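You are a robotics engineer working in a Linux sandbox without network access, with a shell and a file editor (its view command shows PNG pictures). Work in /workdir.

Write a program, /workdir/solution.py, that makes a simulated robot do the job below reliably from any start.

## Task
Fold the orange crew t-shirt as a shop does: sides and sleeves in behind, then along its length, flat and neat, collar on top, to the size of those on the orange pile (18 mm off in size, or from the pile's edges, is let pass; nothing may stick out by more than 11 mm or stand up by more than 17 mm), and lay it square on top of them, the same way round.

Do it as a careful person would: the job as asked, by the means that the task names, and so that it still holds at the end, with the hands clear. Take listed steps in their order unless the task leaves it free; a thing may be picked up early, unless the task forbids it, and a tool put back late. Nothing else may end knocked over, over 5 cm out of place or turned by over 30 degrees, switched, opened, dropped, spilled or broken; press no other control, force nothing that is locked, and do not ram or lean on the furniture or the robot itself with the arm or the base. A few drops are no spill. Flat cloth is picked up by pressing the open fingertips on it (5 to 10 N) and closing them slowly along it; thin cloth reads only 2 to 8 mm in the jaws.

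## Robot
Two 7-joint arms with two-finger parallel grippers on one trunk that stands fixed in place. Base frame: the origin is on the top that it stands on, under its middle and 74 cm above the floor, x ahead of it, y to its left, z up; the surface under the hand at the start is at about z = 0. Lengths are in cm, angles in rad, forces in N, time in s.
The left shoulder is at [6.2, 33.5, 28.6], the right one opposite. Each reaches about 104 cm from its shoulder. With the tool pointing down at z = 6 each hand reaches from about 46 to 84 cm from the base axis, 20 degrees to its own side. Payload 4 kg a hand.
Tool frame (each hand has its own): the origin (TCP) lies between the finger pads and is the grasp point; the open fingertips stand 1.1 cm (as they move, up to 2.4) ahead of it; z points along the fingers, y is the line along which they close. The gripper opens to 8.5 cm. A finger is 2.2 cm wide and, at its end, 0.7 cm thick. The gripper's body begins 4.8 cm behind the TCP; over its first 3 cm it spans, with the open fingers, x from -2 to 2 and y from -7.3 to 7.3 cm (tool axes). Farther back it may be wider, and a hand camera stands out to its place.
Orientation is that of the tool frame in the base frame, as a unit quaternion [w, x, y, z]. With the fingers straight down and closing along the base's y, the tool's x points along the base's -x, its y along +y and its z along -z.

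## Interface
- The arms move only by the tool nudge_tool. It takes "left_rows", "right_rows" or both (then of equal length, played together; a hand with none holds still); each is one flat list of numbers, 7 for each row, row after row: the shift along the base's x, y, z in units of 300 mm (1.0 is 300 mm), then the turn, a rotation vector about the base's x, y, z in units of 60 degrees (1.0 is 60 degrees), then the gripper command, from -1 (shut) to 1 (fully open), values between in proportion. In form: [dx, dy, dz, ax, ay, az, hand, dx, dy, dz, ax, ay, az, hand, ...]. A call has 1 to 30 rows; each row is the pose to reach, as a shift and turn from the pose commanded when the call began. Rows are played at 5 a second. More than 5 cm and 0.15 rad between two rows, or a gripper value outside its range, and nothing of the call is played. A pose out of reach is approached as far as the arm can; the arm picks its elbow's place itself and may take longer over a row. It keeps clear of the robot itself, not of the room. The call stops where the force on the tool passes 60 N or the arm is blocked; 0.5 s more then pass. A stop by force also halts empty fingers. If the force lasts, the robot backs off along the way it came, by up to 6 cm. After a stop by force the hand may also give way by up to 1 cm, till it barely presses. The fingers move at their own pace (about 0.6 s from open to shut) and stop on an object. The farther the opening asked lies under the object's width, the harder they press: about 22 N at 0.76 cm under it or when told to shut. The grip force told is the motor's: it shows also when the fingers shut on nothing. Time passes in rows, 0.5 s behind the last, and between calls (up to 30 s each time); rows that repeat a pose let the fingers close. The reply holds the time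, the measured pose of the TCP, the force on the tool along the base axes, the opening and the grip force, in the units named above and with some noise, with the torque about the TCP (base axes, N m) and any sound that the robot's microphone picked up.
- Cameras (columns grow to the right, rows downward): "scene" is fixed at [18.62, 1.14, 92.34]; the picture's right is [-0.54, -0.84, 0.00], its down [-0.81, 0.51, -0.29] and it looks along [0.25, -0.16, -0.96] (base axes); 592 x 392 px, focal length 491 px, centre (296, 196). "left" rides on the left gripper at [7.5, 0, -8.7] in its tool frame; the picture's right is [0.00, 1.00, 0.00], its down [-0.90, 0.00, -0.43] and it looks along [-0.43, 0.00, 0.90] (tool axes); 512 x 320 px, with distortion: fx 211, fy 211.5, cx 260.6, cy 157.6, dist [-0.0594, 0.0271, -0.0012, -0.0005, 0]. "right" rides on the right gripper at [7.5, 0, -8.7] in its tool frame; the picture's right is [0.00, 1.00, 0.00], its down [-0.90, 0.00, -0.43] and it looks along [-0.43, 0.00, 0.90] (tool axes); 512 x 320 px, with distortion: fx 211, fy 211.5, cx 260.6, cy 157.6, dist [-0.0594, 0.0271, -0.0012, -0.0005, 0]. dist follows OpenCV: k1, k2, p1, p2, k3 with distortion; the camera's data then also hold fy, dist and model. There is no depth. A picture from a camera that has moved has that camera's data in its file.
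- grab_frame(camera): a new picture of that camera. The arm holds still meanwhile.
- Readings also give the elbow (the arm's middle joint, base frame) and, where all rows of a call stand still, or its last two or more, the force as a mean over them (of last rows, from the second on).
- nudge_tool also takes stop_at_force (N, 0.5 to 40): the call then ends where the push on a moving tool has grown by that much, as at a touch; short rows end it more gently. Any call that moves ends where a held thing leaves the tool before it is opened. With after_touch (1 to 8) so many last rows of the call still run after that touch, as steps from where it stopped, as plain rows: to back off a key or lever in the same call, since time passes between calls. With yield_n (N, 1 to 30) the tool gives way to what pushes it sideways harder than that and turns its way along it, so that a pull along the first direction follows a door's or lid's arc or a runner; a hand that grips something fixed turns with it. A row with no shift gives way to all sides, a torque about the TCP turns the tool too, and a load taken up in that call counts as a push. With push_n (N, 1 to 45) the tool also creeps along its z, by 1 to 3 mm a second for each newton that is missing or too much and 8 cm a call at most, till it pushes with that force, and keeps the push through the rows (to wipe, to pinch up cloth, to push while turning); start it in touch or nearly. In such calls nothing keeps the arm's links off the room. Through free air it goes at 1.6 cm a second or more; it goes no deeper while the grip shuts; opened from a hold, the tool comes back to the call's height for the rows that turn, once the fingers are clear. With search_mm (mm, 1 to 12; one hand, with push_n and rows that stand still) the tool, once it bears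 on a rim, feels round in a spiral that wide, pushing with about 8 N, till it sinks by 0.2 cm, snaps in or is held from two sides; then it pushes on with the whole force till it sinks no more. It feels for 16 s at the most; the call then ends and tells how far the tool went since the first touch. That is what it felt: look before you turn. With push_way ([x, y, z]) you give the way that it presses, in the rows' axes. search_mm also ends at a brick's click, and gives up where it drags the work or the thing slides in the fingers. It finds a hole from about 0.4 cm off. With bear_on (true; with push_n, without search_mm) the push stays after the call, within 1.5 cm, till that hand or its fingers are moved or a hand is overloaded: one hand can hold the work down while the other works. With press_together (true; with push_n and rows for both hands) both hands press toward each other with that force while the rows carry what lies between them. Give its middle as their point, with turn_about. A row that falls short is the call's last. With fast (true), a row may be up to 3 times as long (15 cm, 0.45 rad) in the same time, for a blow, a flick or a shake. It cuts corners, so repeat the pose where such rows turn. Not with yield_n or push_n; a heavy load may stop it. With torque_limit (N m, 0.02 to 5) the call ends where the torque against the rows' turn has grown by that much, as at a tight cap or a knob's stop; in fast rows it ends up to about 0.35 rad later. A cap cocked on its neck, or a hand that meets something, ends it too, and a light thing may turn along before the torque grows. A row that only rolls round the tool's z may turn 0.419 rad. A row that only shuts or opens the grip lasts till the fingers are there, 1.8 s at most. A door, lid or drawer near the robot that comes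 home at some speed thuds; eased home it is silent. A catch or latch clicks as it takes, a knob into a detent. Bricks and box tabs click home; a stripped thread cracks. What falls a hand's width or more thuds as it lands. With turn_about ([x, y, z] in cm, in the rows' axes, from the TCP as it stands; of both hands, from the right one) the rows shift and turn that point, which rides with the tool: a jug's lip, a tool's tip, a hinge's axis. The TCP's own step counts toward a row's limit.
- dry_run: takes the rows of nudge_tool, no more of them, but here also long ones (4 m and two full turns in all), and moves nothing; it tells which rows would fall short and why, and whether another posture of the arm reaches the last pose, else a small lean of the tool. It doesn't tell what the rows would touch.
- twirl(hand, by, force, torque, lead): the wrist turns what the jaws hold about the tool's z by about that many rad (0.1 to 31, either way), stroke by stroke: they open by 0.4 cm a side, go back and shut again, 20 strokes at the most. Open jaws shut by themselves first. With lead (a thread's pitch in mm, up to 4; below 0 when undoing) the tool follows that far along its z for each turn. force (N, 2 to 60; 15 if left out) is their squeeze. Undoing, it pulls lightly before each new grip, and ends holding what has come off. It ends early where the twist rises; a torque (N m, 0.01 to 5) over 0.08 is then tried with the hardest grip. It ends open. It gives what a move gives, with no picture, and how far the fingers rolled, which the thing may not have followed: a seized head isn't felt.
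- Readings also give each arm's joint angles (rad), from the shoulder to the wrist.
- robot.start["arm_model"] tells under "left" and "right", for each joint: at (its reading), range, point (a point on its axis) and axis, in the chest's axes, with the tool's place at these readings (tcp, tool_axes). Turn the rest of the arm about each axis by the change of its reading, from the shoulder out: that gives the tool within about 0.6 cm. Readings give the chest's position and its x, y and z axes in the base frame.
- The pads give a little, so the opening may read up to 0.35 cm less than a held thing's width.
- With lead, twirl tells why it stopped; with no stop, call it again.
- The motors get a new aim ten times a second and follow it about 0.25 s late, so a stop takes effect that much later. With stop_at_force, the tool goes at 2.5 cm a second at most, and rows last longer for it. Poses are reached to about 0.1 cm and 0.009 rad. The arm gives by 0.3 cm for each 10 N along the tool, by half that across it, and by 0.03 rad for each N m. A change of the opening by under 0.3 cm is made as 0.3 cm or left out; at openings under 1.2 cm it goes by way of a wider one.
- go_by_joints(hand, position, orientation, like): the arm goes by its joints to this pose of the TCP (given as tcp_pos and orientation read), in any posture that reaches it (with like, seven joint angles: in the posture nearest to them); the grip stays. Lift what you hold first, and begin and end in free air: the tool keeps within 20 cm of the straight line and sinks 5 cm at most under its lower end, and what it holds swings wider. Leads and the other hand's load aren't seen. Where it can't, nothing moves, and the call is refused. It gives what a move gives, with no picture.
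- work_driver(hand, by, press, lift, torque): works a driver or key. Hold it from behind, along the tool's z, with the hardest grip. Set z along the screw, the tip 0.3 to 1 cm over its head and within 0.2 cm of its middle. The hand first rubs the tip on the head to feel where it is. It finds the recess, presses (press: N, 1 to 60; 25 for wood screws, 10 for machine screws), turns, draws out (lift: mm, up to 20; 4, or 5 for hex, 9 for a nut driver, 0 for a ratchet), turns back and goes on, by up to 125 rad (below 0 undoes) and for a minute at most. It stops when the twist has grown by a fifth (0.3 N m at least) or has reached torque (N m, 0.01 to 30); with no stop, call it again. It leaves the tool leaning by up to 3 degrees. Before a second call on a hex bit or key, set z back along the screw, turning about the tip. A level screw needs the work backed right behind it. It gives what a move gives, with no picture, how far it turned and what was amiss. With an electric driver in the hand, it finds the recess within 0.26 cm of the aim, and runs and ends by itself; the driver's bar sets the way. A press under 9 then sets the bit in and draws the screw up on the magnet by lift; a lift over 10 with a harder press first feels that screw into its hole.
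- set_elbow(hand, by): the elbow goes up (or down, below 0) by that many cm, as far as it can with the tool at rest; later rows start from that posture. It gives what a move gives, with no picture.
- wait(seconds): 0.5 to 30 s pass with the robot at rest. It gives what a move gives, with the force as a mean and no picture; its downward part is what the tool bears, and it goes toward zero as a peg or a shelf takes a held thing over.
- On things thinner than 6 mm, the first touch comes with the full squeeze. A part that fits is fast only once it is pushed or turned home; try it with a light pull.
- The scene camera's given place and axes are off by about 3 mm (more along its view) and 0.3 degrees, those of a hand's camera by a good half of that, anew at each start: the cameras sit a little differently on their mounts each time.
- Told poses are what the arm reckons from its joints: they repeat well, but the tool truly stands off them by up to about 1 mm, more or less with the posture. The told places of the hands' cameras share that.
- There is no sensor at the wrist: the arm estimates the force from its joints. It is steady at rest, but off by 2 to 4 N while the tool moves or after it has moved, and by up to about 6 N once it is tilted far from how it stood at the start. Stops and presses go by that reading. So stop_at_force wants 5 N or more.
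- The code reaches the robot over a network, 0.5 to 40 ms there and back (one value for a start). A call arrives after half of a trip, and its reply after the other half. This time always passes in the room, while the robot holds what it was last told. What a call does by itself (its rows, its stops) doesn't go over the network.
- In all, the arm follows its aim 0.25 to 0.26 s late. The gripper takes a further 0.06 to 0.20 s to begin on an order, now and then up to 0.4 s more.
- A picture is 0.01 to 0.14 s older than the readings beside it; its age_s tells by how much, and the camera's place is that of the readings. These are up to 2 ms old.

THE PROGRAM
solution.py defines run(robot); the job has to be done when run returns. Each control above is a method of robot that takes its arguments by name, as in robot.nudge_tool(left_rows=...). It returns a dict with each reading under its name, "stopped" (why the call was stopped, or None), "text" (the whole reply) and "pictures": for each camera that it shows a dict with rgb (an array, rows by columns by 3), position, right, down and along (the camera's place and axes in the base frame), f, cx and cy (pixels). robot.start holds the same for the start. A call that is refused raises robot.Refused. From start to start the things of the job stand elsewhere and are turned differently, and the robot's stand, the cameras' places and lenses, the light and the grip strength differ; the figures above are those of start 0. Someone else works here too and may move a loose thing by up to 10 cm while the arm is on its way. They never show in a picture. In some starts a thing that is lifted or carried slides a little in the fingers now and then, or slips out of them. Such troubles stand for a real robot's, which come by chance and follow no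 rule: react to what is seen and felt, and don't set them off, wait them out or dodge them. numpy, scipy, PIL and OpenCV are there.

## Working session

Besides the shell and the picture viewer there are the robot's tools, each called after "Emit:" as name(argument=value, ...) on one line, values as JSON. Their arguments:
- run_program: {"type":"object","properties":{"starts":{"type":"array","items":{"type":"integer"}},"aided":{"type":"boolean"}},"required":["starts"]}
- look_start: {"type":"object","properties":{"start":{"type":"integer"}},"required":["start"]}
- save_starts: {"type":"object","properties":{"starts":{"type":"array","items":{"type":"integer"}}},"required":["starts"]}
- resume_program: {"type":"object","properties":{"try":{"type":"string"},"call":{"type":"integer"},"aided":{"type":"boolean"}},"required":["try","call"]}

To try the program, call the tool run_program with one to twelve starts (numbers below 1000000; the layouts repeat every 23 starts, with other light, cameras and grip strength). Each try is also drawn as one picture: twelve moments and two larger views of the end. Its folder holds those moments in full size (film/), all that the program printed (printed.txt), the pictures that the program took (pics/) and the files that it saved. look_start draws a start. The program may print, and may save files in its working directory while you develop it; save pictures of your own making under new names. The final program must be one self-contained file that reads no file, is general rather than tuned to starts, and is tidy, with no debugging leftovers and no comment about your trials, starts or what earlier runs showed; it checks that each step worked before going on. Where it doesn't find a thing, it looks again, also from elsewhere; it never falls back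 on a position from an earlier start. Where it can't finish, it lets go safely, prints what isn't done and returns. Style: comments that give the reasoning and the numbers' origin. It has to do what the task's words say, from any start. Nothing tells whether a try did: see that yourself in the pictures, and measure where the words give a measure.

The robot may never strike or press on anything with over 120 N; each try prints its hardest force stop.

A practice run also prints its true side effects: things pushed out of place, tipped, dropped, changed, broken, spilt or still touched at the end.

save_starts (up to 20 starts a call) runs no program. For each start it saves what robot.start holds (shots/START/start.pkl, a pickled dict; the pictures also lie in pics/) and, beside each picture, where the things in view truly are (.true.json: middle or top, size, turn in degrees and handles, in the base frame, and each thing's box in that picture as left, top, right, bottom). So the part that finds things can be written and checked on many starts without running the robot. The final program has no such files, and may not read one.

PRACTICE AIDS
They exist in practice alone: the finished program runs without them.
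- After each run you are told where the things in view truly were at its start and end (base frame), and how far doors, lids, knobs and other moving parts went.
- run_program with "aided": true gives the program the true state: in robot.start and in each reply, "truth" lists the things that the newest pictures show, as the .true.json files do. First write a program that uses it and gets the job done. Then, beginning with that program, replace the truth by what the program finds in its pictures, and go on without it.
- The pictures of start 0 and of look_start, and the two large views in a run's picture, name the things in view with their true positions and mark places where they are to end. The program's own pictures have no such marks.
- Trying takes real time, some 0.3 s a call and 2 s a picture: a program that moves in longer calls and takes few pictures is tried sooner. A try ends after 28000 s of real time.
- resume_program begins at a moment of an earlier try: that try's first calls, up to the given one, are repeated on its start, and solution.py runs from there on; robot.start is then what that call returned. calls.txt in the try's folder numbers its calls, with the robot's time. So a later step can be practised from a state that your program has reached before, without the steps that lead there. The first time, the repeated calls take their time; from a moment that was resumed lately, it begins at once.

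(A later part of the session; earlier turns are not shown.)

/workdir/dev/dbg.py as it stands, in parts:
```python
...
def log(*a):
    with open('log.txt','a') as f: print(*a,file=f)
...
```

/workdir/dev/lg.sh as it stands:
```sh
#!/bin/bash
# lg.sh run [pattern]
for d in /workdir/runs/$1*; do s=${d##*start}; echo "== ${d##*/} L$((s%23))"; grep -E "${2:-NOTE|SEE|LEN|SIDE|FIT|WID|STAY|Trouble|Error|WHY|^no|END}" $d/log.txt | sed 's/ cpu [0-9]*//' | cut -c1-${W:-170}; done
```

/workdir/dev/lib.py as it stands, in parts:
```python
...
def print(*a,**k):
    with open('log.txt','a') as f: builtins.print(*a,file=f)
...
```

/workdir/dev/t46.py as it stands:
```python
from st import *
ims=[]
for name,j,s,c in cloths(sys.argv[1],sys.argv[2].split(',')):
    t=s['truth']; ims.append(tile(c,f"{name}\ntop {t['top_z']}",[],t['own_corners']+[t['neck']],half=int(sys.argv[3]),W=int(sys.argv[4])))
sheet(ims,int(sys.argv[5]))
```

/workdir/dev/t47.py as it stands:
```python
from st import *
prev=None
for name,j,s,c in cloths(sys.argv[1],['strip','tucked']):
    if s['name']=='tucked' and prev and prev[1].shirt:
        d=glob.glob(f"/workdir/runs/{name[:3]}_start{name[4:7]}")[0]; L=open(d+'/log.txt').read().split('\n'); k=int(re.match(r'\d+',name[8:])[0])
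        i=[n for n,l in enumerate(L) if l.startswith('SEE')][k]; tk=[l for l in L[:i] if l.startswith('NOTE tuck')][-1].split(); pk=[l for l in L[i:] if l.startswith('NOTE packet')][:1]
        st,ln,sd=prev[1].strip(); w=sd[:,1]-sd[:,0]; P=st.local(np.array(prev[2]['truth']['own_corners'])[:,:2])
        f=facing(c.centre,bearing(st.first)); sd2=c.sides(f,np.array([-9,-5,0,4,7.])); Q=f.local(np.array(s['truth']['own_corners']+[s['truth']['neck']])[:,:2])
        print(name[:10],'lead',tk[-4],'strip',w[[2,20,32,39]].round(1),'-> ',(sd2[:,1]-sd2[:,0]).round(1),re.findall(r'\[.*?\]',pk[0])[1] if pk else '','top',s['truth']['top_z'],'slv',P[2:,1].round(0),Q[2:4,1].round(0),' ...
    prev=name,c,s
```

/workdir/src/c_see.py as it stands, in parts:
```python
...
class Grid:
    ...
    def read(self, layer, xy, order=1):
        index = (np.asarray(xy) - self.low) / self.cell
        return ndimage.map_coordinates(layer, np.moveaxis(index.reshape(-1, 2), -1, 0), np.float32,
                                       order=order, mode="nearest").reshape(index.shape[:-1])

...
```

```bash
cd /workdir; W=230 dev/lg.sh 095 'NOTE (pile|packet|berth|pull|humps|onpile|strip|Trouble)|TRUTH' | grep -v "^NOTE strip.*nothing" | head -150
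```

```text
== 095_start576 L1
NOTE pile [31.6, 29.1] -27.96 [23.8, 21.5] 4.4 0.9516286
NOTE strip 45.5 [26.2, 26.5, 25.8, 25.8, 25.5, 25.5, 27.7, 27.3, 25.0] [-5.2, -5.1] [0.6, 0.1, -0.6, 0.6, -0.8]
NOTE strip 46.9 [20.7, 20.8, 20.6, 20.2, 20.2, 20.2, 19.9, 20.2, 20.3] [0.2, -0.5] [-0.0, 0.1, 0.1, -0.2, 0.4]
NOTE strip 46.7 [20.8, 20.8, 20.6, 20.1, 20.2, 20.4, 20.2, 20.7, 20.6] [-0.1, -0.5] [0.1, -0.1, -0.0, 0.0, 0.2]
NOTE packet [34.7, -2.0] 79 [23.7, 23.3] 0.0 0.92 [-1.8, 0.9] -1.1 0.89
NOTE strip 23.2 [21.4, 23.1, 23.0, 23.1, 15.8, 0.0, 0.0, 0.0, 0.0] [6.2, -10.6] [-0.2, -0.4, 1.9, 0.0, 0.0]
== 095_start578 L3
NOTE pile [31.2, 29.8] 4.19 [23.9, 21.6] 4.2 0.9499259
NOTE strip 48.0 [23.6, 24.8, 24.6, 25.1, 24.9, 25.3, 25.3, 25.4, 24.3] [-3.1, -2.6] [0.5, -0.2, -0.0, 0.0, 0.3]
NOTE strip 49.0 [17.8, 18.8, 19.1, 19.6, 19.8, 20.1, 19.8, 20.8, 20.8] [-0.3, 0.9] [1.0, -0.0, -0.6, 0.4, 1.0]
NOTE packet [32.6, -49.0] -109 [25.1, 26.9] 1.3 0.89 [1.1, 1.8] -8.0 0.85
NOTE strip 27.0 [13.1, 22.2, 24.7, 25.3, 21.7, 15.4, 0.0, 0.0, 0.0] [3.8, -12.8] [1.4, 0.4, -0.5, 0.0, 0.0]
NOTE strip 47.3 [27.8, 27.0, 25.5, 25.0, 24.0, 24.0, 22.8, 23.3, 23.3] [-6.6, -6.2] [-0.2, 0.1, 0.3, -0.1, 0.1]
NOTE strip 48.5 [20.3, 19.8, 19.5, 19.3, 19.3, 19.3, 19.5, 20.0, 19.8] [0.1, -0.9] [-0.1, -0.0, 0.1, -0.1, 0.2]
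NOTE packet [33.3, -5.7] 94 [24.4, 23.1] 0.0 0.92 [-0.5, 0.7] -0.5 0.89
NOTE pile [31.5, 29.9] 4.21 [23.9, 21.5] 4.2 0.9796368
NOTE berth [33.6, 2.0] 4 0 136
NOTE packet [33.9, -1.3] 32 [23.8, 23.0] 0.0 0.92 [-0.5, 0.7] -0.9 0.91
NOTE berth [33.6, 2.0] 4 0 37
NOTE packet [33.8, 2.1] 4 [23.9, 23.2] 0.1 0.93 [-0.5, 0.7] -0.8 0.91
NOTE strip 23.5 [20.3, 21.3, 22.8, 23.3, 22.0, 0.0, 0.0, 0.0, 0.0] [-0.5, -0.7] [-0.5, 0.4, 0.7, 0.0, 0.0]
== 095_start579 L4
NOTE pile [47.1, 35.1] -27.89 [23.7, 21.5] 4.4 0.98324335
NOTE Trouble the pose was not reached
NOTE strip 51.9 [5.9, 8.5, 11.4, 16.2, 20.5, 31.2, 36.8, 35.6, 34.9] [4.5, 9.2] [-0.5, 1.4, 2.1, -1.2, 6.8]
NOTE strip 49.3 [11.7, 25.7, 29.7, 27.6, 25.3, 23.5, 20.9, 20.5, 20.0] [11.9, 5.6] [7.1, -2.5, -0.9, 1.1, 1.1]
NOTE strip 48.2 [19.5, 19.5, 19.0, 18.8, 18.5, 18.3, 18.1, 18.3, 18.1] [0.2, -0.0] [-0.1, 0.1, 0.1, -0.1, -0.4]
NOTE strip 47.8 [19.5, 19.6, 19.4, 19.2, 18.7, 18.6, 18.6, 18.4, 18.4] [0.1, -0.3] [-0.2, 0.0, 0.1, -0.0, -0.6]
NOTE packet [52.1, 9.3] 30 [24.4, 21.8] 0.1 0.92 [-0.6, -0.4] 2.2 0.86
NOTE pile [47.4, 34.1] -27.97 [25.3, 23.1] 4.4 0.94515747
NOTE berth [34.3, 9.3] -28 0 123
NOTE packet [34.6, 9.6] -27 [24.4, 21.5] 0.0 0.92 [-0.7, -0.4] 1.7 0.89
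NOTE strip 24.1 [18.7, 19.5, 20.3, 21.2, 21.5, 0.0, 0.0, 0.0, 0.0] [0.2, -0.1] [0.1, -0.0, -0.0, 0.0, 0.0]
NOTE packet [26.7, 15.0] 84 [18.8, 25.0] 14.6 0.89 [2.9, 0.5] -59.3 1.18
NOTE strip 47.2 [14.7, 16.3, 13.7, 16.6, 14.2, 12.6, 10.6, 8.4, 7.9] [-6.4, 10.5] [1.5, -2.1, 0.2, 0.3, 1.6]
NOTE strip 49.1 [19.9, 23.0, 23.0, 22.8, 22.4, 21.2, 18.2, 13.5, 10.2] [-3.3, 13.4] [1.4, -0.3, -0.8, 0.0, 3.0]
NOTE Trouble the fingers hold no cloth
NOTE packet [28.8, 14.5] -95 [32.0, 25.2] 4.2 0.88 [-3.5, 5.8] -33.4 0.68
NOTE packet [26.9, 10.0] -122 [29.9, 25.3] 3.6 0.88 [-4.1, 7.5] -24.0 0.73
NOTE strip 45.8 [8.1, 14.0, 15.2, 17.3, 15.6, 15.9, 15.2, 12.9, 10.2] [11.9, -3.4] [-0.3, 0.3, -1.0, 0.1, 1.5]
NOTE Trouble the fingers hold no cloth
== 095_start581 L6
NOTE pile [28.6, 21.2] 2.63 [23.6, 21.5] 4.4 0.9510037
NOTE strip 50.7 [6.0, 10.5, 14.5, 19.1, 23.6, 36.0, 38.7, 39.6, 37.4] [2.4, 6.6] [0.9, 1.4, 2.0, -0.4, 7.4]
NOTE strip 46.4 [22.0, 26.5, 28.9, 29.1, 28.6, 28.5, 30.0, 29.8, 27.9] [2.5, 0.6] [-2.5, 0.7, 0.8, -0.3, -1.4]
NOTE strip 48.2 [20.3, 20.9, 21.8, 22.0, 22.0, 22.2, 21.7, 21.5, 20.5] [-1.9, -3.0] [-1.0, 0.2, 0.3, -0.3, -1.0]
NOTE strip 48.0 [11.7, 22.4, 28.4, 32.6, 30.0, 26.8, 31.5, 34.8, 27.8] [-8.7, -6.8] [-4.3, 1.4, 0.2, -0.6, -3.9]
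== 095_start583 L8
NOTE pile [15.3, 85.3] 2.15 [23.7, 21.4] 4.2 0.97793233
NOTE Trouble stopped in row 5 (left hand): the held thing left the tool; the commanded pose is now the measured one
NOTE Trouble the fingers hold no cloth
NOTE Trouble the pose was not reached
== 095_start584 L9
== 095_start588 L13
NOTE pile [60.2, 53.3] -53.56 [23.7, 21.6] 4.2 1.0006249
NOTE strip 51.4 [7.4, 10.8, 14.8, 19.0, 28.7, 37.0, 39.2, 37.2, 36.9] [0.8, 7.0] [1.2, 1.3, -0.5, -0.5, 8.5]
NOTE strip 47.2 [18.3, 18.5, 18.7, 18.3, 18.6, 18.8, 18.9, 18.8, 18.3] [0.5, 0.4] [-0.6, 0.2, 0.2, -0.1, -0.7]
NOTE strip 47.7 [18.3, 18.8, 19.0, 18.8, 18.5, 18.7, 18.5, 18.3, 18.0] [0.4, 0.4] [-0.6, 0.2, 0.3, -0.1, -0.9]
NOTE packet [23.5, -9.0] -136 [23.6, 20.4] 0.0 0.88 [0.2, -0.5] 1.2 0.9
NOTE berth [37.7, 36.6] -54 0 333
NOTE packet [37.9, 36.0] -54 [23.8, 20.6] -0.1 0.93 [-0.3, -0.4] 0.7 0.92
NOTE pile [60.2, 53.4] -53.65 [23.7, 21.5] 4.2 0.98706365
NOTE berth [37.7, 36.8] -54 0 6
NOTE pull 0.52
NOTE humps 1.65 [([-8.0, -8.0], 7.6), ([-10.0, 5.0], 7.5), ([10.0, -9.0], 7.4), ([-4.0, -7.0], 7.3), ([-6.0, 2.0], 7.2)] 7.6
NOTE humps 2.05 [([-12.0, 3.0], 8.0)] 7.1
NOTE humps 1.85 [([5.0, -10.0], 7.8)] 7.1
NOTE humps 0.0 [] 7.2
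TRUTH c [ 0.4 -1.4] top 7.2 corners [[9.8, 8.6], [-9.2, 10.1], [-10.6, -13.1], [11.2, -11.0]] own [[-11.6, -8.3], [-11.9, 2.0], [-4.3, -4.0], [-4.9, -0.6], [-10.8, 0.2]] pile moved [-0.1 -0.2]
NOTE onpile [-0.4, 1.7, -0.7, -0.9] under [-0.1, 1.1, -0.9] print [-0.1, 0.2] [0.3, 0.5] -1.9 0.93 0.0
== 095_start589 L14
NOTE pile [35.7, 67.8] 16.11 [23.8, 21.4] 3.8 0.9490764
NOTE strip 47.1 [31.3, 31.0, 30.8, 30.0, 29.3, 28.8, 28.8, 28.8, 29.3] [1.8, 0.4] [-0.5, 0.2, -0.0, -0.0, -0.8]
NOTE strip 47.9 [20.7, 21.0, 20.9, 20.6, 20.3, 20.3, 19.9, 20.0, 20.1] [-0.9, -1.5] [0.0, -0.1, 0.0, 0.0, -0.2]
NOTE strip 48.0 [19.5, 19.8, 19.8, 20.3, 20.3, 20.0, 20.0, 20.3, 20.5] [0.5, 1.3] [0.2, -0.0, -0.1, -0.0, 0.1]
NOTE packet [45.6, -26.6] -96 [24.3, 23.7] -0.0 0.93 [-0.9, -0.8] -0.3 0.9
NOTE strip 24.2 [21.3, 21.7, 22.7, 23.4, 22.9, 0.0, 0.0, 0.0, 0.0] [0.8, 1.2] [-0.2, 0.0, 0.4, 0.0, 0.0]
NOTE strip 48.5 [11.1, 13.5, 30.4, 30.2, 29.9, 28.7, 27.4, 23.1, 21.9] [-3.9, 8.4] [7.3, -4.4, -2.2, 1.1, 6.1]
NOTE strip 51.6 [4.5, 8.3, 12.7, 17.4, 27.6, 35.2, 34.1, 33.0, 32.0] [-1.2, -8.6] [-0.7, -1.5, 0.9, -0.0, -7.0]
NOTE strip 46.5 [33.6, 34.1, 32.7, 31.8, 30.8, 30.8, 34.1, 34.5, 31.4] [-3.6, -1.4] [0.6, -0.1, -0.1, 0.6, -1.2]
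NOTE strip 48.7 [19.0, 19.3, 19.4, 19.5, 19.6, 19.6, 19.6, 19.6, 19.2] [1.1, 0.3] [-0.0, 0.0, -0.0, -0.1, 0.4]
NOTE strip 48.5 [25.4, 25.9, 26.2, 26.5, 26.7, 26.7, 31.6, 34.7, 33.2] [-6.4, -4.6] [0.6, 0.1, -0.9, 0.6, 0.5]
NOTE strip 48.5 [18.9, 19.3, 19.2, 19.1, 19.2, 19.3, 19.4, 19.5, 19.7] [0.5, -0.1] [0.2, -0.1, -0.0, -0.0, 0.6]
NOTE packet [44.3, -6.2] -77 [24.6, 22.3] -0.0 0.92 [-0.4, 0.4] 0.9 0.89
NOTE berth [43.5, 40.9] 16 0 276
NOTE packet [43.7, 40.1] -7 [24.4, 22.6] 0.0 0.91 [-0.6, 0.5] 0.6 0.88
NOTE pile [35.7, 67.8] 16.27 [23.8, 21.4] 3.8 0.9846834
NOTE berth [43.5, 40.9] 16 0 29
NOTE packet [43.5, 40.8] 12 [24.3, 22.4] 0.1 0.91 [-0.6, 0.3] 1.6 0.89
NOTE berth [43.5, 40.9] 16 0 4
NOTE pull 0.23
NOTE humps 4.15 [([7.0, 10.0], 9.7), ([1.0, -10.0], 9.6), ([7.0, -9.0], 8.1), ([-7.0, 5.0], 7.5), ([3.0, 8.0], 7.4), ([4.0, 2.0], 7.4)] 8.5
NOTE humps 1.55 [([5.0, 4.0], 7.1), ([-6.0, 4.0], 6.9), ([-3.0, 2.0], 6.9), ([7.0, -10.0], 6.9), ([1.0, -9.0], 6.8), ([5.0, 0.0], 6.8)] 7.3
NOTE humps 3.25 [([11.0, 3.0], 8.8), ([4.0, 4.0], 6.9), ([-6.0, 4.0], 6.8)] 7.2
NOTE humps 1.25 [([-4.0, 4.0], 6.8), ([5.0, 4.0], 6.8)] 7.0
TRUTH c [ 0.5 -1.3] top 7.0 corners [[10.4, -10.9], [10.9, 7.1], [-8.6, 10.9], [-12.5, -11.9]] own [[-12.6, -9.8], [-8.1, 3.0], [-4.4, -3.9], [-3.7, 2.2], [-11.1, 0.9]] pile moved [0.  0.1]
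NOTE onpile [-0.2, 1.6, -1.0, 0.3] under [1.8, -0.5, -0.6] print [-0.2, -0.0] [0.4, -0.4] -5.8 0.93 1.25
== 095_start590 L15
NOTE pile [54.3, 37.1] -67.03 [23.5, 21.3] 4.2 0.9831872
NOTE strip 46.5 [23.8, 20.8, 22.3, 23.4, 23.4, 23.6, 23.4, 23.1, 22.4] [2.1, 3.7] [0.2, -0.1, 0.3, -0.1, -0.4]
NOTE strip 48.0 [20.4, 20.2, 20.4, 20.0, 19.9, 19.8, 19.9, 20.2, 19.8] [-0.4, -2.7] [0.2, -0.2, -0.2, 0.1, 0.0]
NOTE strip 48.5 [19.1, 19.4, 19.7, 19.5, 19.5, 19.4, 19.4, 19.0, 18.9] [0.5, -0.1] [0.2, -0.0, -0.1, -0.1, 0.4]
NOTE strip 47.6 [19.2, 19.3, 19.3, 19.1, 19.1, 19.1, 18.9, 19.0, 18.9] [0.6, 0.2] [0.3, -0.0, -0.2, 0.0, 0.5]
NOTE packet [28.7, 21.9] 82 [24.3, 22.8] 0.1 0.92 [-0.3, -0.2] 1.3 0.91
NOTE pile [54.3, 37.1] -67.2 [23.5, 21.3] 4.2 0.94858
NOTE berth [28.3, 26.5] -72 5 None
NOTE packet [27.8, 23.2] 10 [24.0, 22.9] 0.2 0.92 [-0.4, 0.0] -0.2 0.91
NOTE strip 23.8 [20.3, 21.6, 22.6, 22.8, 20.2, 0.0, 0.0, 0.0, 0.0] [0.2, 0.1] [-0.1, 0.1, 0.1, 0.0, 0.0]
NOTE strip 51.1 [10.5, 14.3, 14.8, 15.0, 14.8, 16.8, 17.0, 15.5, 14.5] [3.2, -3.3] [-0.3, 0.4, -0.2, 0.3, -1.6]
NOTE strip 41.3 [27.0, 25.1, 24.6, 26.3, 26.1, 23.8, 25.5, 24.8, 0.0] [-9.9, -4.1] [1.0, 0.3, -2.2, 1.0, 0.0]
NOTE strip 45.1 [15.4, 17.4, 18.5, 19.4, 20.7, 20.8, 21.4, 22.2, 21.9] [-0.6, -0.1] [0.9, -0.0, -0.4, 0.0, 0.7]
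NOTE strip 44.5 [22.0, 31.5, 26.7, 26.0, 25.5, 25.2, 24.8, 27.1, 19.5] [2.6, 3.7] [3.7, 0.1, 0.1, 0.3, 2.6]
== 095_start593 L18
NOTE pile [24.2, 14.0] 0.29 [23.3, 21.2] 4.4 1.0182401
NOTE packet [41.4, -15.8] 139 [28.3, 26.1] 9.8 0.86 [-12.4, 6.3] -16.7 0.76
NOTE strip 50.2 [4.1, 5.6, 7.9, 10.2, 11.8, 13.0, 13.6, 16.4, 16.7] [10.4, -0.4] [-0.4, 0.1, 0.1, -0.4, 0.3]
NOTE strip 48.7 [26.5, 28.2, 28.4, 28.0, 27.8, 27.3, 28.3, 27.8, 28.3] [5.0, 2.7] [0.3, 0.1, 0.6, -0.2, -2.4]
NOTE strip 48.1 [17.8, 18.3, 17.8, 18.3, 18.3, 18.5, 18.8, 19.3, 19.5] [-0.1, -0.7] [-0.0, -0.0, 0.2, -0.1, -0.2]
NOTE strip 48.1 [18.3, 18.4, 18.1, 18.3, 18.5, 18.7, 18.7, 19.1, 19.3] [-0.1, -0.7] [-0.2, 0.1, 0.2, 0.1, -0.4]
NOTE packet [39.5, -11.9] 60 [24.9, 21.4] -0.0 0.92 [-0.6, -0.1] 4.3 0.9
NOTE pile [24.1, 13.5] 0.14 [23.5, 21.2] 4.4 0.9536598
NOTE berth [24.2, -14.5] 0 0 103
NOTE packet [24.5, -14.5] 1 [24.6, 21.1] 0.1 0.91 [-0.8, -0.0] 3.6 0.91
NOTE berth [24.2, -14.5] 0 0 2
NOTE pull 0.28
NOTE humps 1.75 [([-9.0, -8.0], 7.9), ([-6.0, 2.0], 7.9), ([8.0, -9.0], 7.9), ([-6.0, 6.0], 7.8), ([-2.0, -10.0], 7.7), ([-4.0, 9.0], 7.5)] 8.3
NOTE humps 4.25 [([11.0, 4.0], 10.4), ([9.0, -9.0], 7.4)] 7.8
NOTE humps 3.95 [([-11.0, 11.0], 10.1), ([-1.0, -11.0], 7.5)] 7.8
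NOTE Trouble the pose was not reached
NOTE strip 46.1 [25.5, 25.0, 25.3, 25.0, 25.5, 25.5, 25.0, 25.3, 25.0] [4.6, 3.7] [0.1, 0.1, 0.3, -0.0, -0.9]
NOTE strip 48.8 [20.0, 19.5, 19.8, 19.3, 18.8, 18.5, 19.0, 19.7, 19.5] [-0.8, -2.5] [0.1, 0.0, -0.1, 0.2, -0.2]
NOTE strip 47.9 [19.9, 20.5, 20.8, 20.8, 20.9, 20.6, 21.0, 21.3, 21.3] [0.9, 0.9] [0.1, -0.0, -0.1, -0.1, 0.3]
NOTE strip 48.6 [13.4, 23.2, 26.6, 28.1, 27.2, 26.6, 30.3, 34.4, 34.2] [7.4, 4.2] [3.2, -1.2, 0.2, 0.4, -0.1]
== 095_start595 L20
NOTE pile [66.7, 40.5] -19.65 [23.8, 22.9] 4.2 0.9567771
NOTE strip 50.9 [6.5, 9.8, 14.1, 18.7, 29.1, 37.7, 39.2, 39.8, 37.1] [1.0, 7.3] [1.4, 1.4, -0.5, 0.2, 8.0]
NOTE strip 46.7 [27.7, 27.1, 26.8, 26.2, 26.1, 26.2, 27.4, 28.5, 26.5] [4.7, 3.8] [-0.3, 0.1, 0.3, -0.0, -0.1]
NOTE strip 47.8 [19.3, 19.0, 19.5, 19.5, 20.0, 20.3, 20.0, 20.0, 19.8] [-0.2, 0.0] [-0.1, 0.0, -0.0, -0.0, -0.2]
NOTE strip 47.7 [19.4, 19.2, 19.2, 19.8, 20.1, 20.3, 20.3, 20.3, 20.1] [-0.1, 0.2] [-0.1, 0.0, 0.1, -0.0, -0.3]
NOTE packet [48.0, 16.2] -52 [23.7, 21.3] 0.0 0.92 [-0.3, 0.2] -2.0 0.93
NOTE strip 23.3 [21.0, 20.8, 21.0, 21.0, 19.4, 0.0, 0.0, 0.0, 0.0] [-0.3, 0.3] [-0.1, -0.1, 0.9, 0.0, 0.0]
NOTE strip 46.6 [24.5, 24.5, 24.8, 24.8, 24.3, 25.3, 27.0, 27.3, 24.8] [-5.3, -5.1] [0.6, 0.0, -0.4, 0.3, -0.7]
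NOTE strip 49.1 [16.4, 17.3, 17.8, 18.3, 18.5, 18.8, 19.0, 19.2, 18.8] [-0.2, -1.1] [0.6, -0.3, -0.2, 0.0, 0.5]
NOTE strip 47.8 [21.2, 30.3, 33.2, 31.3, 28.0, 29.3, 32.2, 32.2, 26.1] [-7.4, -7.6] [-3.3, 1.9, -1.3, 0.5, -2.4]
== 095_start596 L21
NOTE pile [43.7, 28.0] -72.66 [23.5, 21.4] 4.4 0.9931966
NOTE Trouble the fingers hold no cloth
NOTE Trouble the pose was not reached
```

```bash
cd /workdir/dev; export OMP_NUM_THREADS=1; python3 t47.py '095*'; python3 t46.py '095_start576,095_start578,095_start581' lane,diag 38 240 8
```

```text
095s576.17 lead 1 strip [20.8 20.2 20.3 20.7] ->  [20.1 20.9 21.6 22.9 23.5] [23.7, 23.3] top 3.9 slv [ 6. -0.] [ 0. -1.] hem [ 4. -4.] [ 4. -5.] u [10.8 11.  11. ]
095s578.11 lead 18 strip [18.5 20.1 20.3 20.6] ->  [21.3 23.8 27.5 26.6 25.1] [25.1, 26.9] top 5.4 slv [3. 4.] [-1. 12.] hem [ 1. -3.] [ -1. -10.] u [ 8.   4.5 12.2]
095s578.20 lead 1 strip [20.  19.  19.8 20. ] ->  [19.8 20.8 22.5 22.5 22.5] [24.4, 23.1] top 3.9 slv [5. 2.] [-0. -1.] hem [ 3. -4.] [ 5. -4.] u [11.4 11.  11.1]
095s579.9t lead 1 strip [19.7 18.8 18.6 18.6] ->  [17.5 17.6 20.4 21.3 21.7] [24.4, 21.8] top 3.8 slv [ 3. -7.] [ 4. -1.] hem [ 4. -5.] [ 5. -5.] u [10.6 10.7 11.4]
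095s588.6t lead 7 strip [18.3 18.5 18.7 18.3] ->  [18.3 19.2 20.1 20.7 20.8] [23.6, 20.4] top 4.5 slv [-1. -8.] [ 2. -2.] hem [ 4. -3.] [ 5. -3.] u [10.9 10.6 10.6]
095s589.7t lead 18 strip [19.8 20.3 20.3 20.8] ->  [21.8 21.5 22.8 23.5 23.5] [24.3, 23.7] top 3.4 slv [ 4. -4.] [ 0. -3.] hem [ 3. -5.] [ 3. -8.] u [10.9  9.8 10.9]
095s589.22 lead 18 strip [19.1 19.2 19.5 19.8] ->  [19.5 20.4 22.1 22.8 22.2] [24.6, 22.3] top 4.3 slv [ 7. -1.] [ 3. -3.] hem [ 4. -2.] [ 8. -3.] u [11.2  9.6 11.3]
095s590.9t lead 1 strip [19.4 19.1 18.9 19. ] ->  [20.4 21.  22.3 22.5 22.5] [24.3, 22.8] top 4.1 slv [ 6. -3.] [ 2. -1.] hem [ 5. -2.] [ 6. -3.] u [11.   9.7 11.7]
095s593.12 lead 1 strip [18.4 18.5 19.  19.2] ->  [19.2 19.7 20.6 21.2 20.9] [24.9, 21.4] top 4.9 slv [ 1. -6.] [ 0. -1.] hem [ 1. -6.] [ 4. -4.] u [11.7 11.3 11.9]
095s595.7t lead 1 strip [19.4 20.  20.3 20.1] ->  [20.9 20.7 21.  21.3 21.6] [23.7, 21.3] top 4.0 slv [ 3. -6.] [ 3. -0.] hem [ 4. -5.] [ 6. -5.] u [10.9 11.2 10.5]
```

View /workdir/dev/v.png

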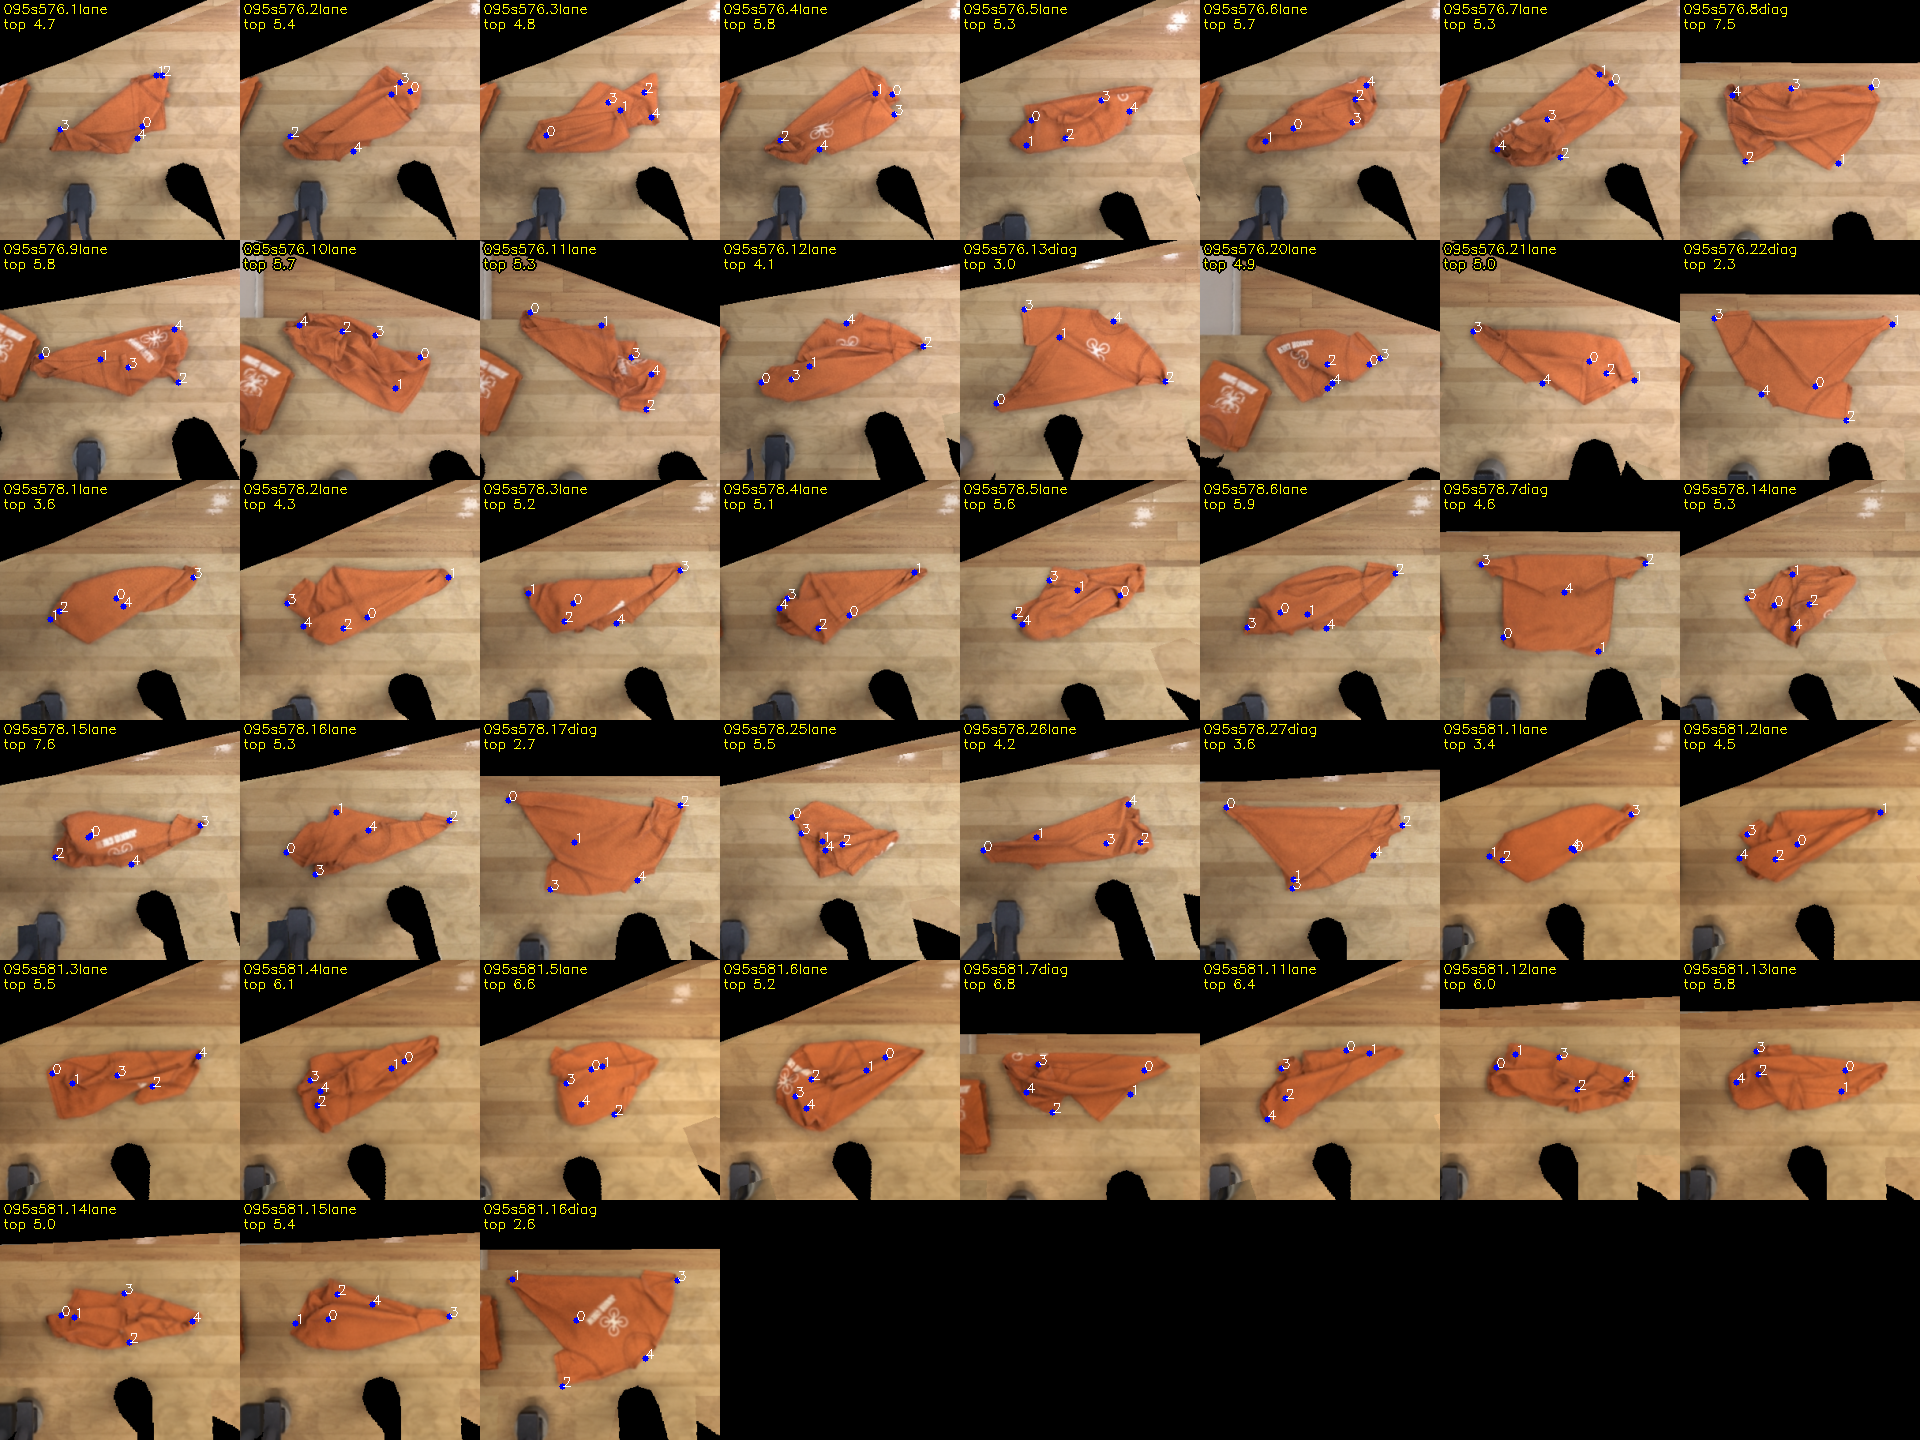

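```bash
cd /workdir; for s in 576 578 581; do W=150 dev/lg.sh 095_start$s 'NOTE (lay|length)|^SEE' | head -36; done; cat dev/t35.py | head -40; ls dev
```

```text
== 095_start576 L1
SEE heap area 284 print 1 unseen 0.0 centre [ 34.  -16.7]
NOTE length 23.84
NOTE lay ('right',) [18.0, 6.0] -160 110 64 0.12 0.1 0.07
SEE lane area 516 print 0 unseen 0.0 centre [ 25.5 -12.7]
NOTE length 43.54
NOTE lay ('right',) [18.0, 6.0] -160 110 64 0.12 0.1 0.07
SEE lane area 622 print 0 unseen 0.0 centre [ 24.7 -15.4]
NOTE length 47.09
NOTE lay ('right',) [18.0, 6.0] -160 110 64 0.16 0.11 0.07
SEE lane area 606 print 0 unseen 0.0 centre [ 26.6 -15.9]
NOTE length 46.84
NOTE lay ('right',) [18.0, 6.0] -160 110 64 0.12 0.1 0.07
SEE lane area 670 print 15 unseen 0.0 centre [ 26.2 -15.6]
NOTE length 45.22
NOTE lay ('left',) [42.0, -42.0] 20 -70 64 0.24 0.2 0.02
SEE lane area 580 print 4 unseen 0.0 centre [ 34.5 -20.8]
NOTE length 47.4
NOTE lay ('right',) [18.0, 6.0] -160 110 64 0.12 0.1 0.07
SEE lane area 528 print 0 unseen 0.0 centre [ 26.2 -15.1]
NOTE length 44.4
NOTE lay ('right',) [18.0, 6.0] -160 110 64 0.12 0.1 0.07
SEE lane area 674 print 6 unseen 0.0 centre [ 25.6 -13. ]
NOTE length 46.23
NOTE lay ('right', 'left') [50.0, -20.0] -90 0 34 1.27 0.85 0.63
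SEE diag area 976 print 0 unseen 0.0 centre [ 40.8 -16.7]
NOTE length 48.93
NOTE lay ('right',) [24.0, 12.0] -170 100 64 0.12 0.06 0.04
SEE lane area 670 print 41 unseen 0.0 centre [29.8 -9.6]
NOTE length 49.1
NOTE lay ('right',) [48.0, 14.0] 160 70 64 0.15 0.11 0.09
SEE lane area 801 print 0 unseen 0.0 centre [40.2 -5.2]
NOTE length 47.38
NOTE lay ('right',) [48.0, 14.0] 160 70 64 0.13 0.11 0.09
SEE lane area 692 print 17 unseen 0.0 centre [40.7 -9. ]
NOTE length 48.35
== 095_start578 L3
SEE heap area 299 print 2 unseen 0.0 centre [27.6 -8. ]
NOTE length 24.61
NOTE lay ('right',) [42.0, -44.0] 20 -70 64 0.22 0.19 0.11
SEE lane area 654 print 0 unseen 0.0 centre [ 33.9 -21.6]
NOTE length 48.96
NOTE lay ('right',) [42.0, -44.0] 20 -70 64 0.21 0.19 0.11
SEE lane area 752 print 0 unseen 0.0 centre [ 35.1 -18.1]
NOTE length 52.93
NOTE lay ('right',) [42.0, -44.0] 20 -70 64 0.21 0.19 0.11
SEE lane area 622 print 8 unseen 0.0 centre [ 32.9 -19.4]
NOTE length 50.56
NOTE lay ('right',) [42.0, -44.0] 20 -70 64 0.22 0.19 0.11
SEE lane area 614 print 0 unseen 0.0 centre [ 33.7 -18. ]
NOTE length 49.98
NOTE lay ('right',) [42.0, -44.0] 20 -70 64 0.21 0.19 0.11
SEE lane area 601 print 0 unseen 0.0 centre [ 38.1 -33.1]
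NOTE length 41.81
NOTE lay ('right',) [42.0, -44.0] 20 -70 64 0.21 0.19 0.11
SEE lane area 679 print 0 unseen 0.0 centre [ 34.3 -21. ]
NOTE length 52.12
NOTE lay ('left', 'right') [46.0, -18.0] 90 0 29 1.15 1.11 1.04
SEE diag area 1137 print 0 unseen 0.0 centre [ 33.2 -17. ]
NOTE lay ('left', 'right') [42.0, -28.0] 90 0 13 1.29 1.21 0.9
NOTE length 53.67
SEE side area 965 print 0 unseen 0.0 centre [ 29.  -30.6]
NOTE lay ('left', 'right') [22.0, -26.0] 100 -170 13 1.39 1.3 0.84
NOTE length 46.48
SEE side area 1160 print 57 unseen 0.0 centre [ 32.  -20.4]
NOTE lay ('left', 'right') [26.0, -12.0] 90 180 -6 1.86 1.72 0.96
NOTE length 51.34
SEE strip area 951 print 54 unseen 0.0 centre [33.3 -9.8]
SEE tucked area 576 print 55 unseen 0.0 centre [ 32.6 -49.5]
SEE packet area 570 print 54 unseen 0.0 centre [ 32.7 -49.8]
SEE badpacket area 574 print 56 unseen 0.0 centre [ 32.6 -49.5]
NOTE length 31.47
== 095_start581 L6
SEE heap area 295 print 4 unseen 0.0 centre [ 28.1 -27.6]
NOTE length 24.77
NOTE lay ('right',) [40.0, -54.0] 20 -70 64 0.17 0.15 0.12
SEE lane area 618 print 0 unseen 0.0 centre [ 32.  -31.6]
NOTE length 48.92
NOTE lay ('right',) [40.0, -54.0] 20 -70 64 0.18 0.15 0.12
SEE lane area 610 print 0 unseen 0.0 centre [ 32.4 -28.3]
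NOTE length 48.3
NOTE lay ('right',) [40.0, -54.0] 20 -70 64 0.18 0.15 0.12
SEE lane area 746 print 4 unseen 0.0 centre [ 31.7 -30. ]
NOTE length 49.32
NOTE lay ('right',) [40.0, -54.0] 20 -70 64 0.28 0.18 0.12
SEE lane area 726 print 0 unseen 0.0 centre [ 32.  -31.2]
NOTE length 47.31
NOTE lay ('right',) [40.0, -54.0] 20 -70 64 0.43 0.23 0.12
SEE lane area 619 print 0 unseen 0.0 centre [ 36.1 -38.9]
NOTE length 33.05
NOTE lay ('right',) [40.0, -54.0] 20 -70 64 0.17 0.15 0.12
SEE lane area 864 print 38 unseen 0.0 centre [ 31.4 -29.3]
NOTE length 49.0
NOTE lay ('left', 'right') [46.0, -20.0] 90 0 29 1.13 1.07 1.05
SEE diag area 718 print 5 unseen 0.0 centre [ 40.6 -18.3]
NOTE lay ('right', 'left') [40.0, -16.0] -80 10 10 3.02 2.97 2.93
NOTE length 52.35
SEE side area 933 print 13 unseen 0.0 centre [ 29.4 -17.8]
NOTE lay ('right', 'left') [24.0, -24.0] -70 -160 13 5.01 3.61 2.62
NOTE lay ('right', 'left') [22.0, -28.0] -70 -160 13 4.71 3.36 2.51
NOTE length 48.0
SEE side area 999 print 0 unseen 0.0 centre [ 35.3 -20.3]
NOTE lay ('left', 'right') [42.0, -28.0] 90 0 13 0.86 0.78 0.74
NOTE length 44.17
SEE side area 979 print 48 unseen 0.0 centre [ 29.8 -28.3]
NOTE length 45.17
NOTE lay ('right',) [40.0, -54.0] 20 -70 64 0.17 0.15 0.12
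SEE lane area 571 print 0 unseen 0.0 centre [ 31.8 -29.4]
from st import *
ims=[]
for name,j,s,c in cloths(sys.argv[1],sys.argv[2].split(',')):
    if c.shirt and any(max(c.fit_shoulder(f)[1],c.fit_corner(f)[1])<.7 for f in (c.shirt,mirrored(c.shirt))): continue
    F=sorted([f for f in c.flanks() if f[0]<3.2]+[(3.2+a,b) for a,b in c.corner_pairs()])[:3]; t=name+'\n'+' '.join(f'{f[0]:.1f}' for f in F)
    tr=s['truth']
    ims.append(tile(c,t,[c.rim[list(f[1])] for f in F],tr['own_corners']+[tr['neck']] if tr else [],W=300,half=36))
sheet(ims,6)
__pycache__
cmp.py
data.py
dbg.py
dbg2.py
ed.py
exp0.py
exp1.py
exp10.py
exp11.py
exp12.py
exp13.py
exp14.py
exp15.py
exp16.py
exp17.py
exp18.py
exp19.py
exp2.py
exp20.py
exp21.py
exp22.py
exp23.py
exp24.py
exp3.py
exp4.py
exp5.py
exp6.py
exp7.py
exp8.py
exp9.py
films.py
full.py
geo.py
hooks.py
kin.py
lay.py
lg.sh
lib.py
log.txt
maps.py
mk.sh
mock.py
mockres.py
pk.py
plans.py
queue.txt
reach.py
res.sh
rows.py
schem.py
seq.sh
setup.py
sheet.py
sheet0.png
sheet1.png
sim.py
st.py
steps.txt
t1.py
t10.py
t11.py
t12.py
t13.py
t14.py
t15.py
t16.py
t17.py
t2.py
t20.py
t21.py
t22.py
t23.py
t24.py
t25.py
t3.py
t30.py
t31.py
t32.py
t33.py
t34.py
t35.py
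t36.py
t37.py
t38.py
t39.py
t4.py
t40.py
t41.py
t42.py
t43.py
t44.py
t45.py
t46.py
t47.py
t5.py
t6.py
t7.py
t8.py
t9.py
tops.py
tt.py
tuckmap.pkl
v.png
v1.png
v2.png
```

```bash
cd /workdir; cat > dev/t48.py <<'E'
import glob,re,numpy as np,sys
for d in sorted(glob.glob('/workdir/runs/0[7-9]*')+glob.glob('/workdir/runs/1*')):
    try: L=open(d+'/log.txt').read().split('\n')
    except: continue
    pile=pk=None; op=None; pulled=False
    for i,l in enumerate(L):
        n=lambda s:[float(x) for x in re.findall(r'-?\d+\.?\d*',s)]
        if l.startswith('NOTE pile'): pile=n(l)
        if l.startswith('NOTE packet'): pk=n(l)
        if l.startswith('NOTE pull'):
            pulled=True; ops=[re.findall(r' o([\d.]+)',x) for x in L[i:i+30] if 'nudge' in x]; op=[o[0] for o in ops if o and float(o[0])<2][:2]
        if l.startswith('TRUTH c') and pulled and pile and pk:
            pulled=False; v=n(l); a=np.radians(pile[2]); side=np.sign((pile[0]-pk[0])*-np.sin(a)+(pile[1]-pk[1])*np.cos(a))
            C=np.array(v[3:11]).reshape(4,2); C[:,1]*=side
            o=np.argsort(C[:,1]); t=C[o[:2]]; h=C[o[2:]]; t=t[np.argsort(t[:,0])]; h=h[np.argsort(h[:,0])]
            print(d[-12:],int(side),'pk',pk[3:5],'c',v[0],round(v[1]*side,1),'top',v[2],'tail',t.tolist(),'head',h.tolist(),op)
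E
python3 dev/t48.py; python3 - <<'E'
import json,glob
f=sorted(glob.glob('/workdir/shots/0/pics/*.true.json'))[0]
for t in json.load(open(f)) if isinstance(json.load(open(f)),list) else json.load(open(f)).get('things',[]): print(t)
E
```

```text
/077_start60 1 pk [25.2, 22.2] c 1.3 -0.2 top 8.8 tail [[-8.8, -11.7], [12.3, -9.3]] head [[-11.3, 8.2], [9.6, 10.5]] ['0.63', '0.61']
/078_start60 1 pk [25.2, 22.2] c 1.2 -0.3 top 8.5 tail [[-8.9, -11.7], [12.2, -9.4]] head [[-11.1, 8.3], [9.4, 10.4]] ['0.61', '0.48']
080_start531 1 pk [24.2, 22.0] c 0.5 -7.4 top 8.1 tail [[-12.4, -16.2], [3.8, -28.1]] head [[-6.2, 11.2], [4.4, 7.6]] ['0.6', '0.52']
080_start539 1 pk [24.4, 22.4] c -0.2 -7.1 top 7.9 tail [[0.5, -28.2], [11.4, -12.0]] head [[-10.6, 5.8], [2.5, 9.4]] ['0.53', '0.43']
081_start531 1 pk [24.3, 22.1] c 0.2 0.3 top 8.1 tail [[-10.0, -10.9], [9.8, -10.1]] head [[-8.3, 11.9], [10.9, 10.1]] ['0.68', '0.6']
082_start539 1 pk [24.4, 22.4] c -0.7 -0.7 top 8.3 tail [[-11.9, -11.2], [9.3, -11.3]] head [[-8.7, 12.1], [9.0, 9.1]] ['0.6', '0.53']
083_start539 1 pk [24.4, 22.4] c -0.0 -1.2 top 8.1 tail [[-11.5, -11.5], [10.5, -11.1]] head [[-8.2, 11.4], [9.2, 8.8]] ['0.6', '0.53']
084_start539 1 pk [24.4, 22.4] c -0.0 -0.8 top 8.3 tail [[-11.8, -10.9], [9.6, -11.4]] head [[-5.5, 11.4], [9.5, 9.2]] ['0.43', '0.43']
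085_start531 1 pk [24.3, 22.0] c 1.4 -0.9 top 8.3 tail [[-8.9, -12.8], [11.6, -10.7]] head [[-9.3, 5.9], [11.4, 10.0]] ['0.6', '0.48']
086_start539 1 pk [24.4, 22.4] c -0.6 -0.8 top 8.7 tail [[-11.7, -11.2], [9.4, -11.6]] head [[-8.9, 11.4], [9.0, 8.7]] ['0.89', '0.84']
087_start531 1 pk [24.3, 22.0] c 1.2 0.8 top 8.2 tail [[-9.0, -10.9], [11.3, -9.1]] head [[-8.1, 11.8], [11.3, 11.5]] ['0.88', '0.8']
088_start556 1 pk [24.2, 20.8] c 0.8 -3.3 top 8.1 tail [[-10.2, -11.3], [9.8, -13.2]] head [[-8.3, 8.7], [8.8, 6.3]] ['0.76', '0.71']
088_start557 1 pk [23.6, 20.8] c 1.2 0.6 top 7.7 tail [[-8.5, -10.2], [11.6, -8.6]] head [[-9.1, 10.8], [10.9, 10.5]] ['0.8', '0.77']
088_start563 1 pk [23.2, 21.9] c 1.0 -0.4 top 8.3 tail [[-6.8, -12.2], [11.6, -9.9]] head [[-9.0, 10.4], [8.7, 9.2]] ['0.72', '0.68']
088_start564 1 pk [24.0, 22.4] c 0.9 1.2 top 7.3 tail [[-11.1, -10.2], [11.4, -7.9]] head [[-8.9, 12.8], [11.7, 11.2]] ['0.68', '0.53']
088_start568 1 pk [23.4, 22.0] c 0.1 -0.5 top 8.4 tail [[-11.1, -9.1], [9.7, -11.5]] head [[-8.6, 11.6], [9.8, 9.3]] ['0.72', '0.68']
088_start574 1 pk [24.0, 20.7] c 0.7 -0.6 top 7.4 tail [[-9.8, -10.5], [11.3, -10.3]] head [[-9.2, 10.5], [10.5, 8.5]] ['0.65', '0.61']
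095_start588 1 pk [23.8, 20.6] c 0.4 -1.4 top 7.2 tail [[-10.6, -13.1], [11.2, -11.0]] head [[-9.2, 10.1], [9.8, 8.6]] ['0.8', '0.73']
095_start589 1 pk [24.3, 22.4] c 0.5 -1.3 top 7.0 tail [[-12.5, -11.9], [10.4, -10.9]] head [[-8.6, 10.9], [10.9, 7.1]] ['0.55', '0.43']
{'name': 'orange crew t-shirt', 'centre': [42.4, -1.8, 3.0], 'corners': [[51.8, -11.2, 1.5], [43.3, 8.8, 1.3], [31.0, 1.8, 0.6], [42.4, -11.8, 0.9]], 'top_z': 8.8, 'own_corners': [[50.2, -3.7, 0.2], [43.5, 1.1, 0.5], [43.5, 6.8, 0.1], [48.0, -10.6, 0.1]], 'lies_open': 0.18, 'neck': [32.5, 0.6, 0.9], 'box': [156, 71, 256, 171]}
{'name': 'folded orange t-shirt', 'centre': [31.6, 28.5, 3.1], 'size': [21.5, 24.4, 2.1], 'yaw': 113.0, 'tilt': 0, 'foot_top_z': [2.1, 4.1], 'box': [289, -9, 414, 141]}
{'name': 'folded orange t-shirt', 'centre': [30.8, 27.5, 1.0], 'size': [21.5, 24.4, 2.1], 'yaw': 111.0, 'tilt': 0, 'foot_top_z': [-0.2, 2.2], 'box': [285, -6, 382, 136]}
```

```bash
cd /workdir/dev; export OMP_NUM_THREADS=1; python3 t45.py '095*' 240
```

```text
095s588.0table 1.2 true 4.6 [([-10.0, -9.0], 4.5), ([-6.0, -10.0], 4.1), ([-7.0, -5.0], 3.4)] edges [ 0.5  0.3 -0. ] q 0.68
095s588.1pile 2.1 true 7.6 [([-8.0, -8.0], 7.6), ([-10.0, 5.0], 7.5), ([10.0, -9.0], 7.4)] edges [-0.3 -0.   1.5] q 0.69
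095s588.2pile 2.0 true 7.1 [([-12.0, 3.0], 8.0), ([4.0, -10.0], 7.1), ([4.0, 7.0], 7.0)] edges [-0.8 -0.8  1.5] q 0.7
095s588.3pile 1.8 true 7.1 [([5.0, -10.0], 7.8), ([-9.0, -10.0], 6.9), ([3.0, 6.0], 6.9)] edges [-0.6 -0.8  1.5] q 0.7
095s588.4pile 2.0 true 7.2 [([-10.0, -9.0], 6.9), ([-6.0, -8.0], 6.9), ([-2.0, -6.0], 6.9)] edges [ 0.1 -1.1  0.9] q 0.7
095s589.0table 1.2 true 4.5 [([9.0, -8.0], 4.1), ([-9.0, -9.0], 3.5), ([4.0, -8.0], 3.4)] edges [ 0.7  0.7 -0.3] q 0.68
095s589.1pile 1.6 true 8.5 [([7.0, 10.0], 9.7), ([1.0, -10.0], 9.6), ([7.0, -9.0], 8.1)] edges [-2.7  0.5  1. ] q 0.67
095s589.2pile 1.8 true 7.3 [([4.0, 4.0], 7.0), ([-6.0, 4.0], 6.9), ([-3.0, 2.0], 6.9)] edges [-1.5  0.5  0.4] q 0.68
095s589.3pile 1.7 true 7.2 [([11.0, 4.0], 8.8), ([5.0, 4.0], 7.0), ([-5.0, 4.0], 6.8)] edges [-0.7  0.3  0.7] q 0.68
095s589.4pile 1.7 true 7.0 [([-5.0, 4.0], 6.8), ([5.0, 4.0], 6.8), ([7.0, -11.0], 6.8)] edges [-1.9  0.3  0.6] q 0.68
095s593.0table 1.2 true 4.9 [([-10.0, -8.0], 4.5), ([-6.0, -9.0], 4.2), ([9.0, -9.0], 3.6)] edges [ 0.2  0.8 -0.5] q 0.64
095s593.1pile 1.7 true 8.3 [([-9.0, -8.0], 7.9), ([-6.0, 2.0], 7.9), ([8.0, -9.0], 7.9)] edges [ 0.  -0.1  0.4] q 0.61
095s593.2pile 1.8 true 7.8 [([11.0, 4.0], 10.4), ([-6.0, 3.0], 7.3), ([8.0, -9.0], 7.3)] edges [-1.8  0.1  0.7] q 0.62
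095s593.3pile 1.7 true 7.8 [([-1.0, -11.0], 7.5), ([-6.0, 3.0], 7.3), ([3.0, 6.0], 7.2)] edges [ 0.1 -0.5  0.1] q 0.64
```

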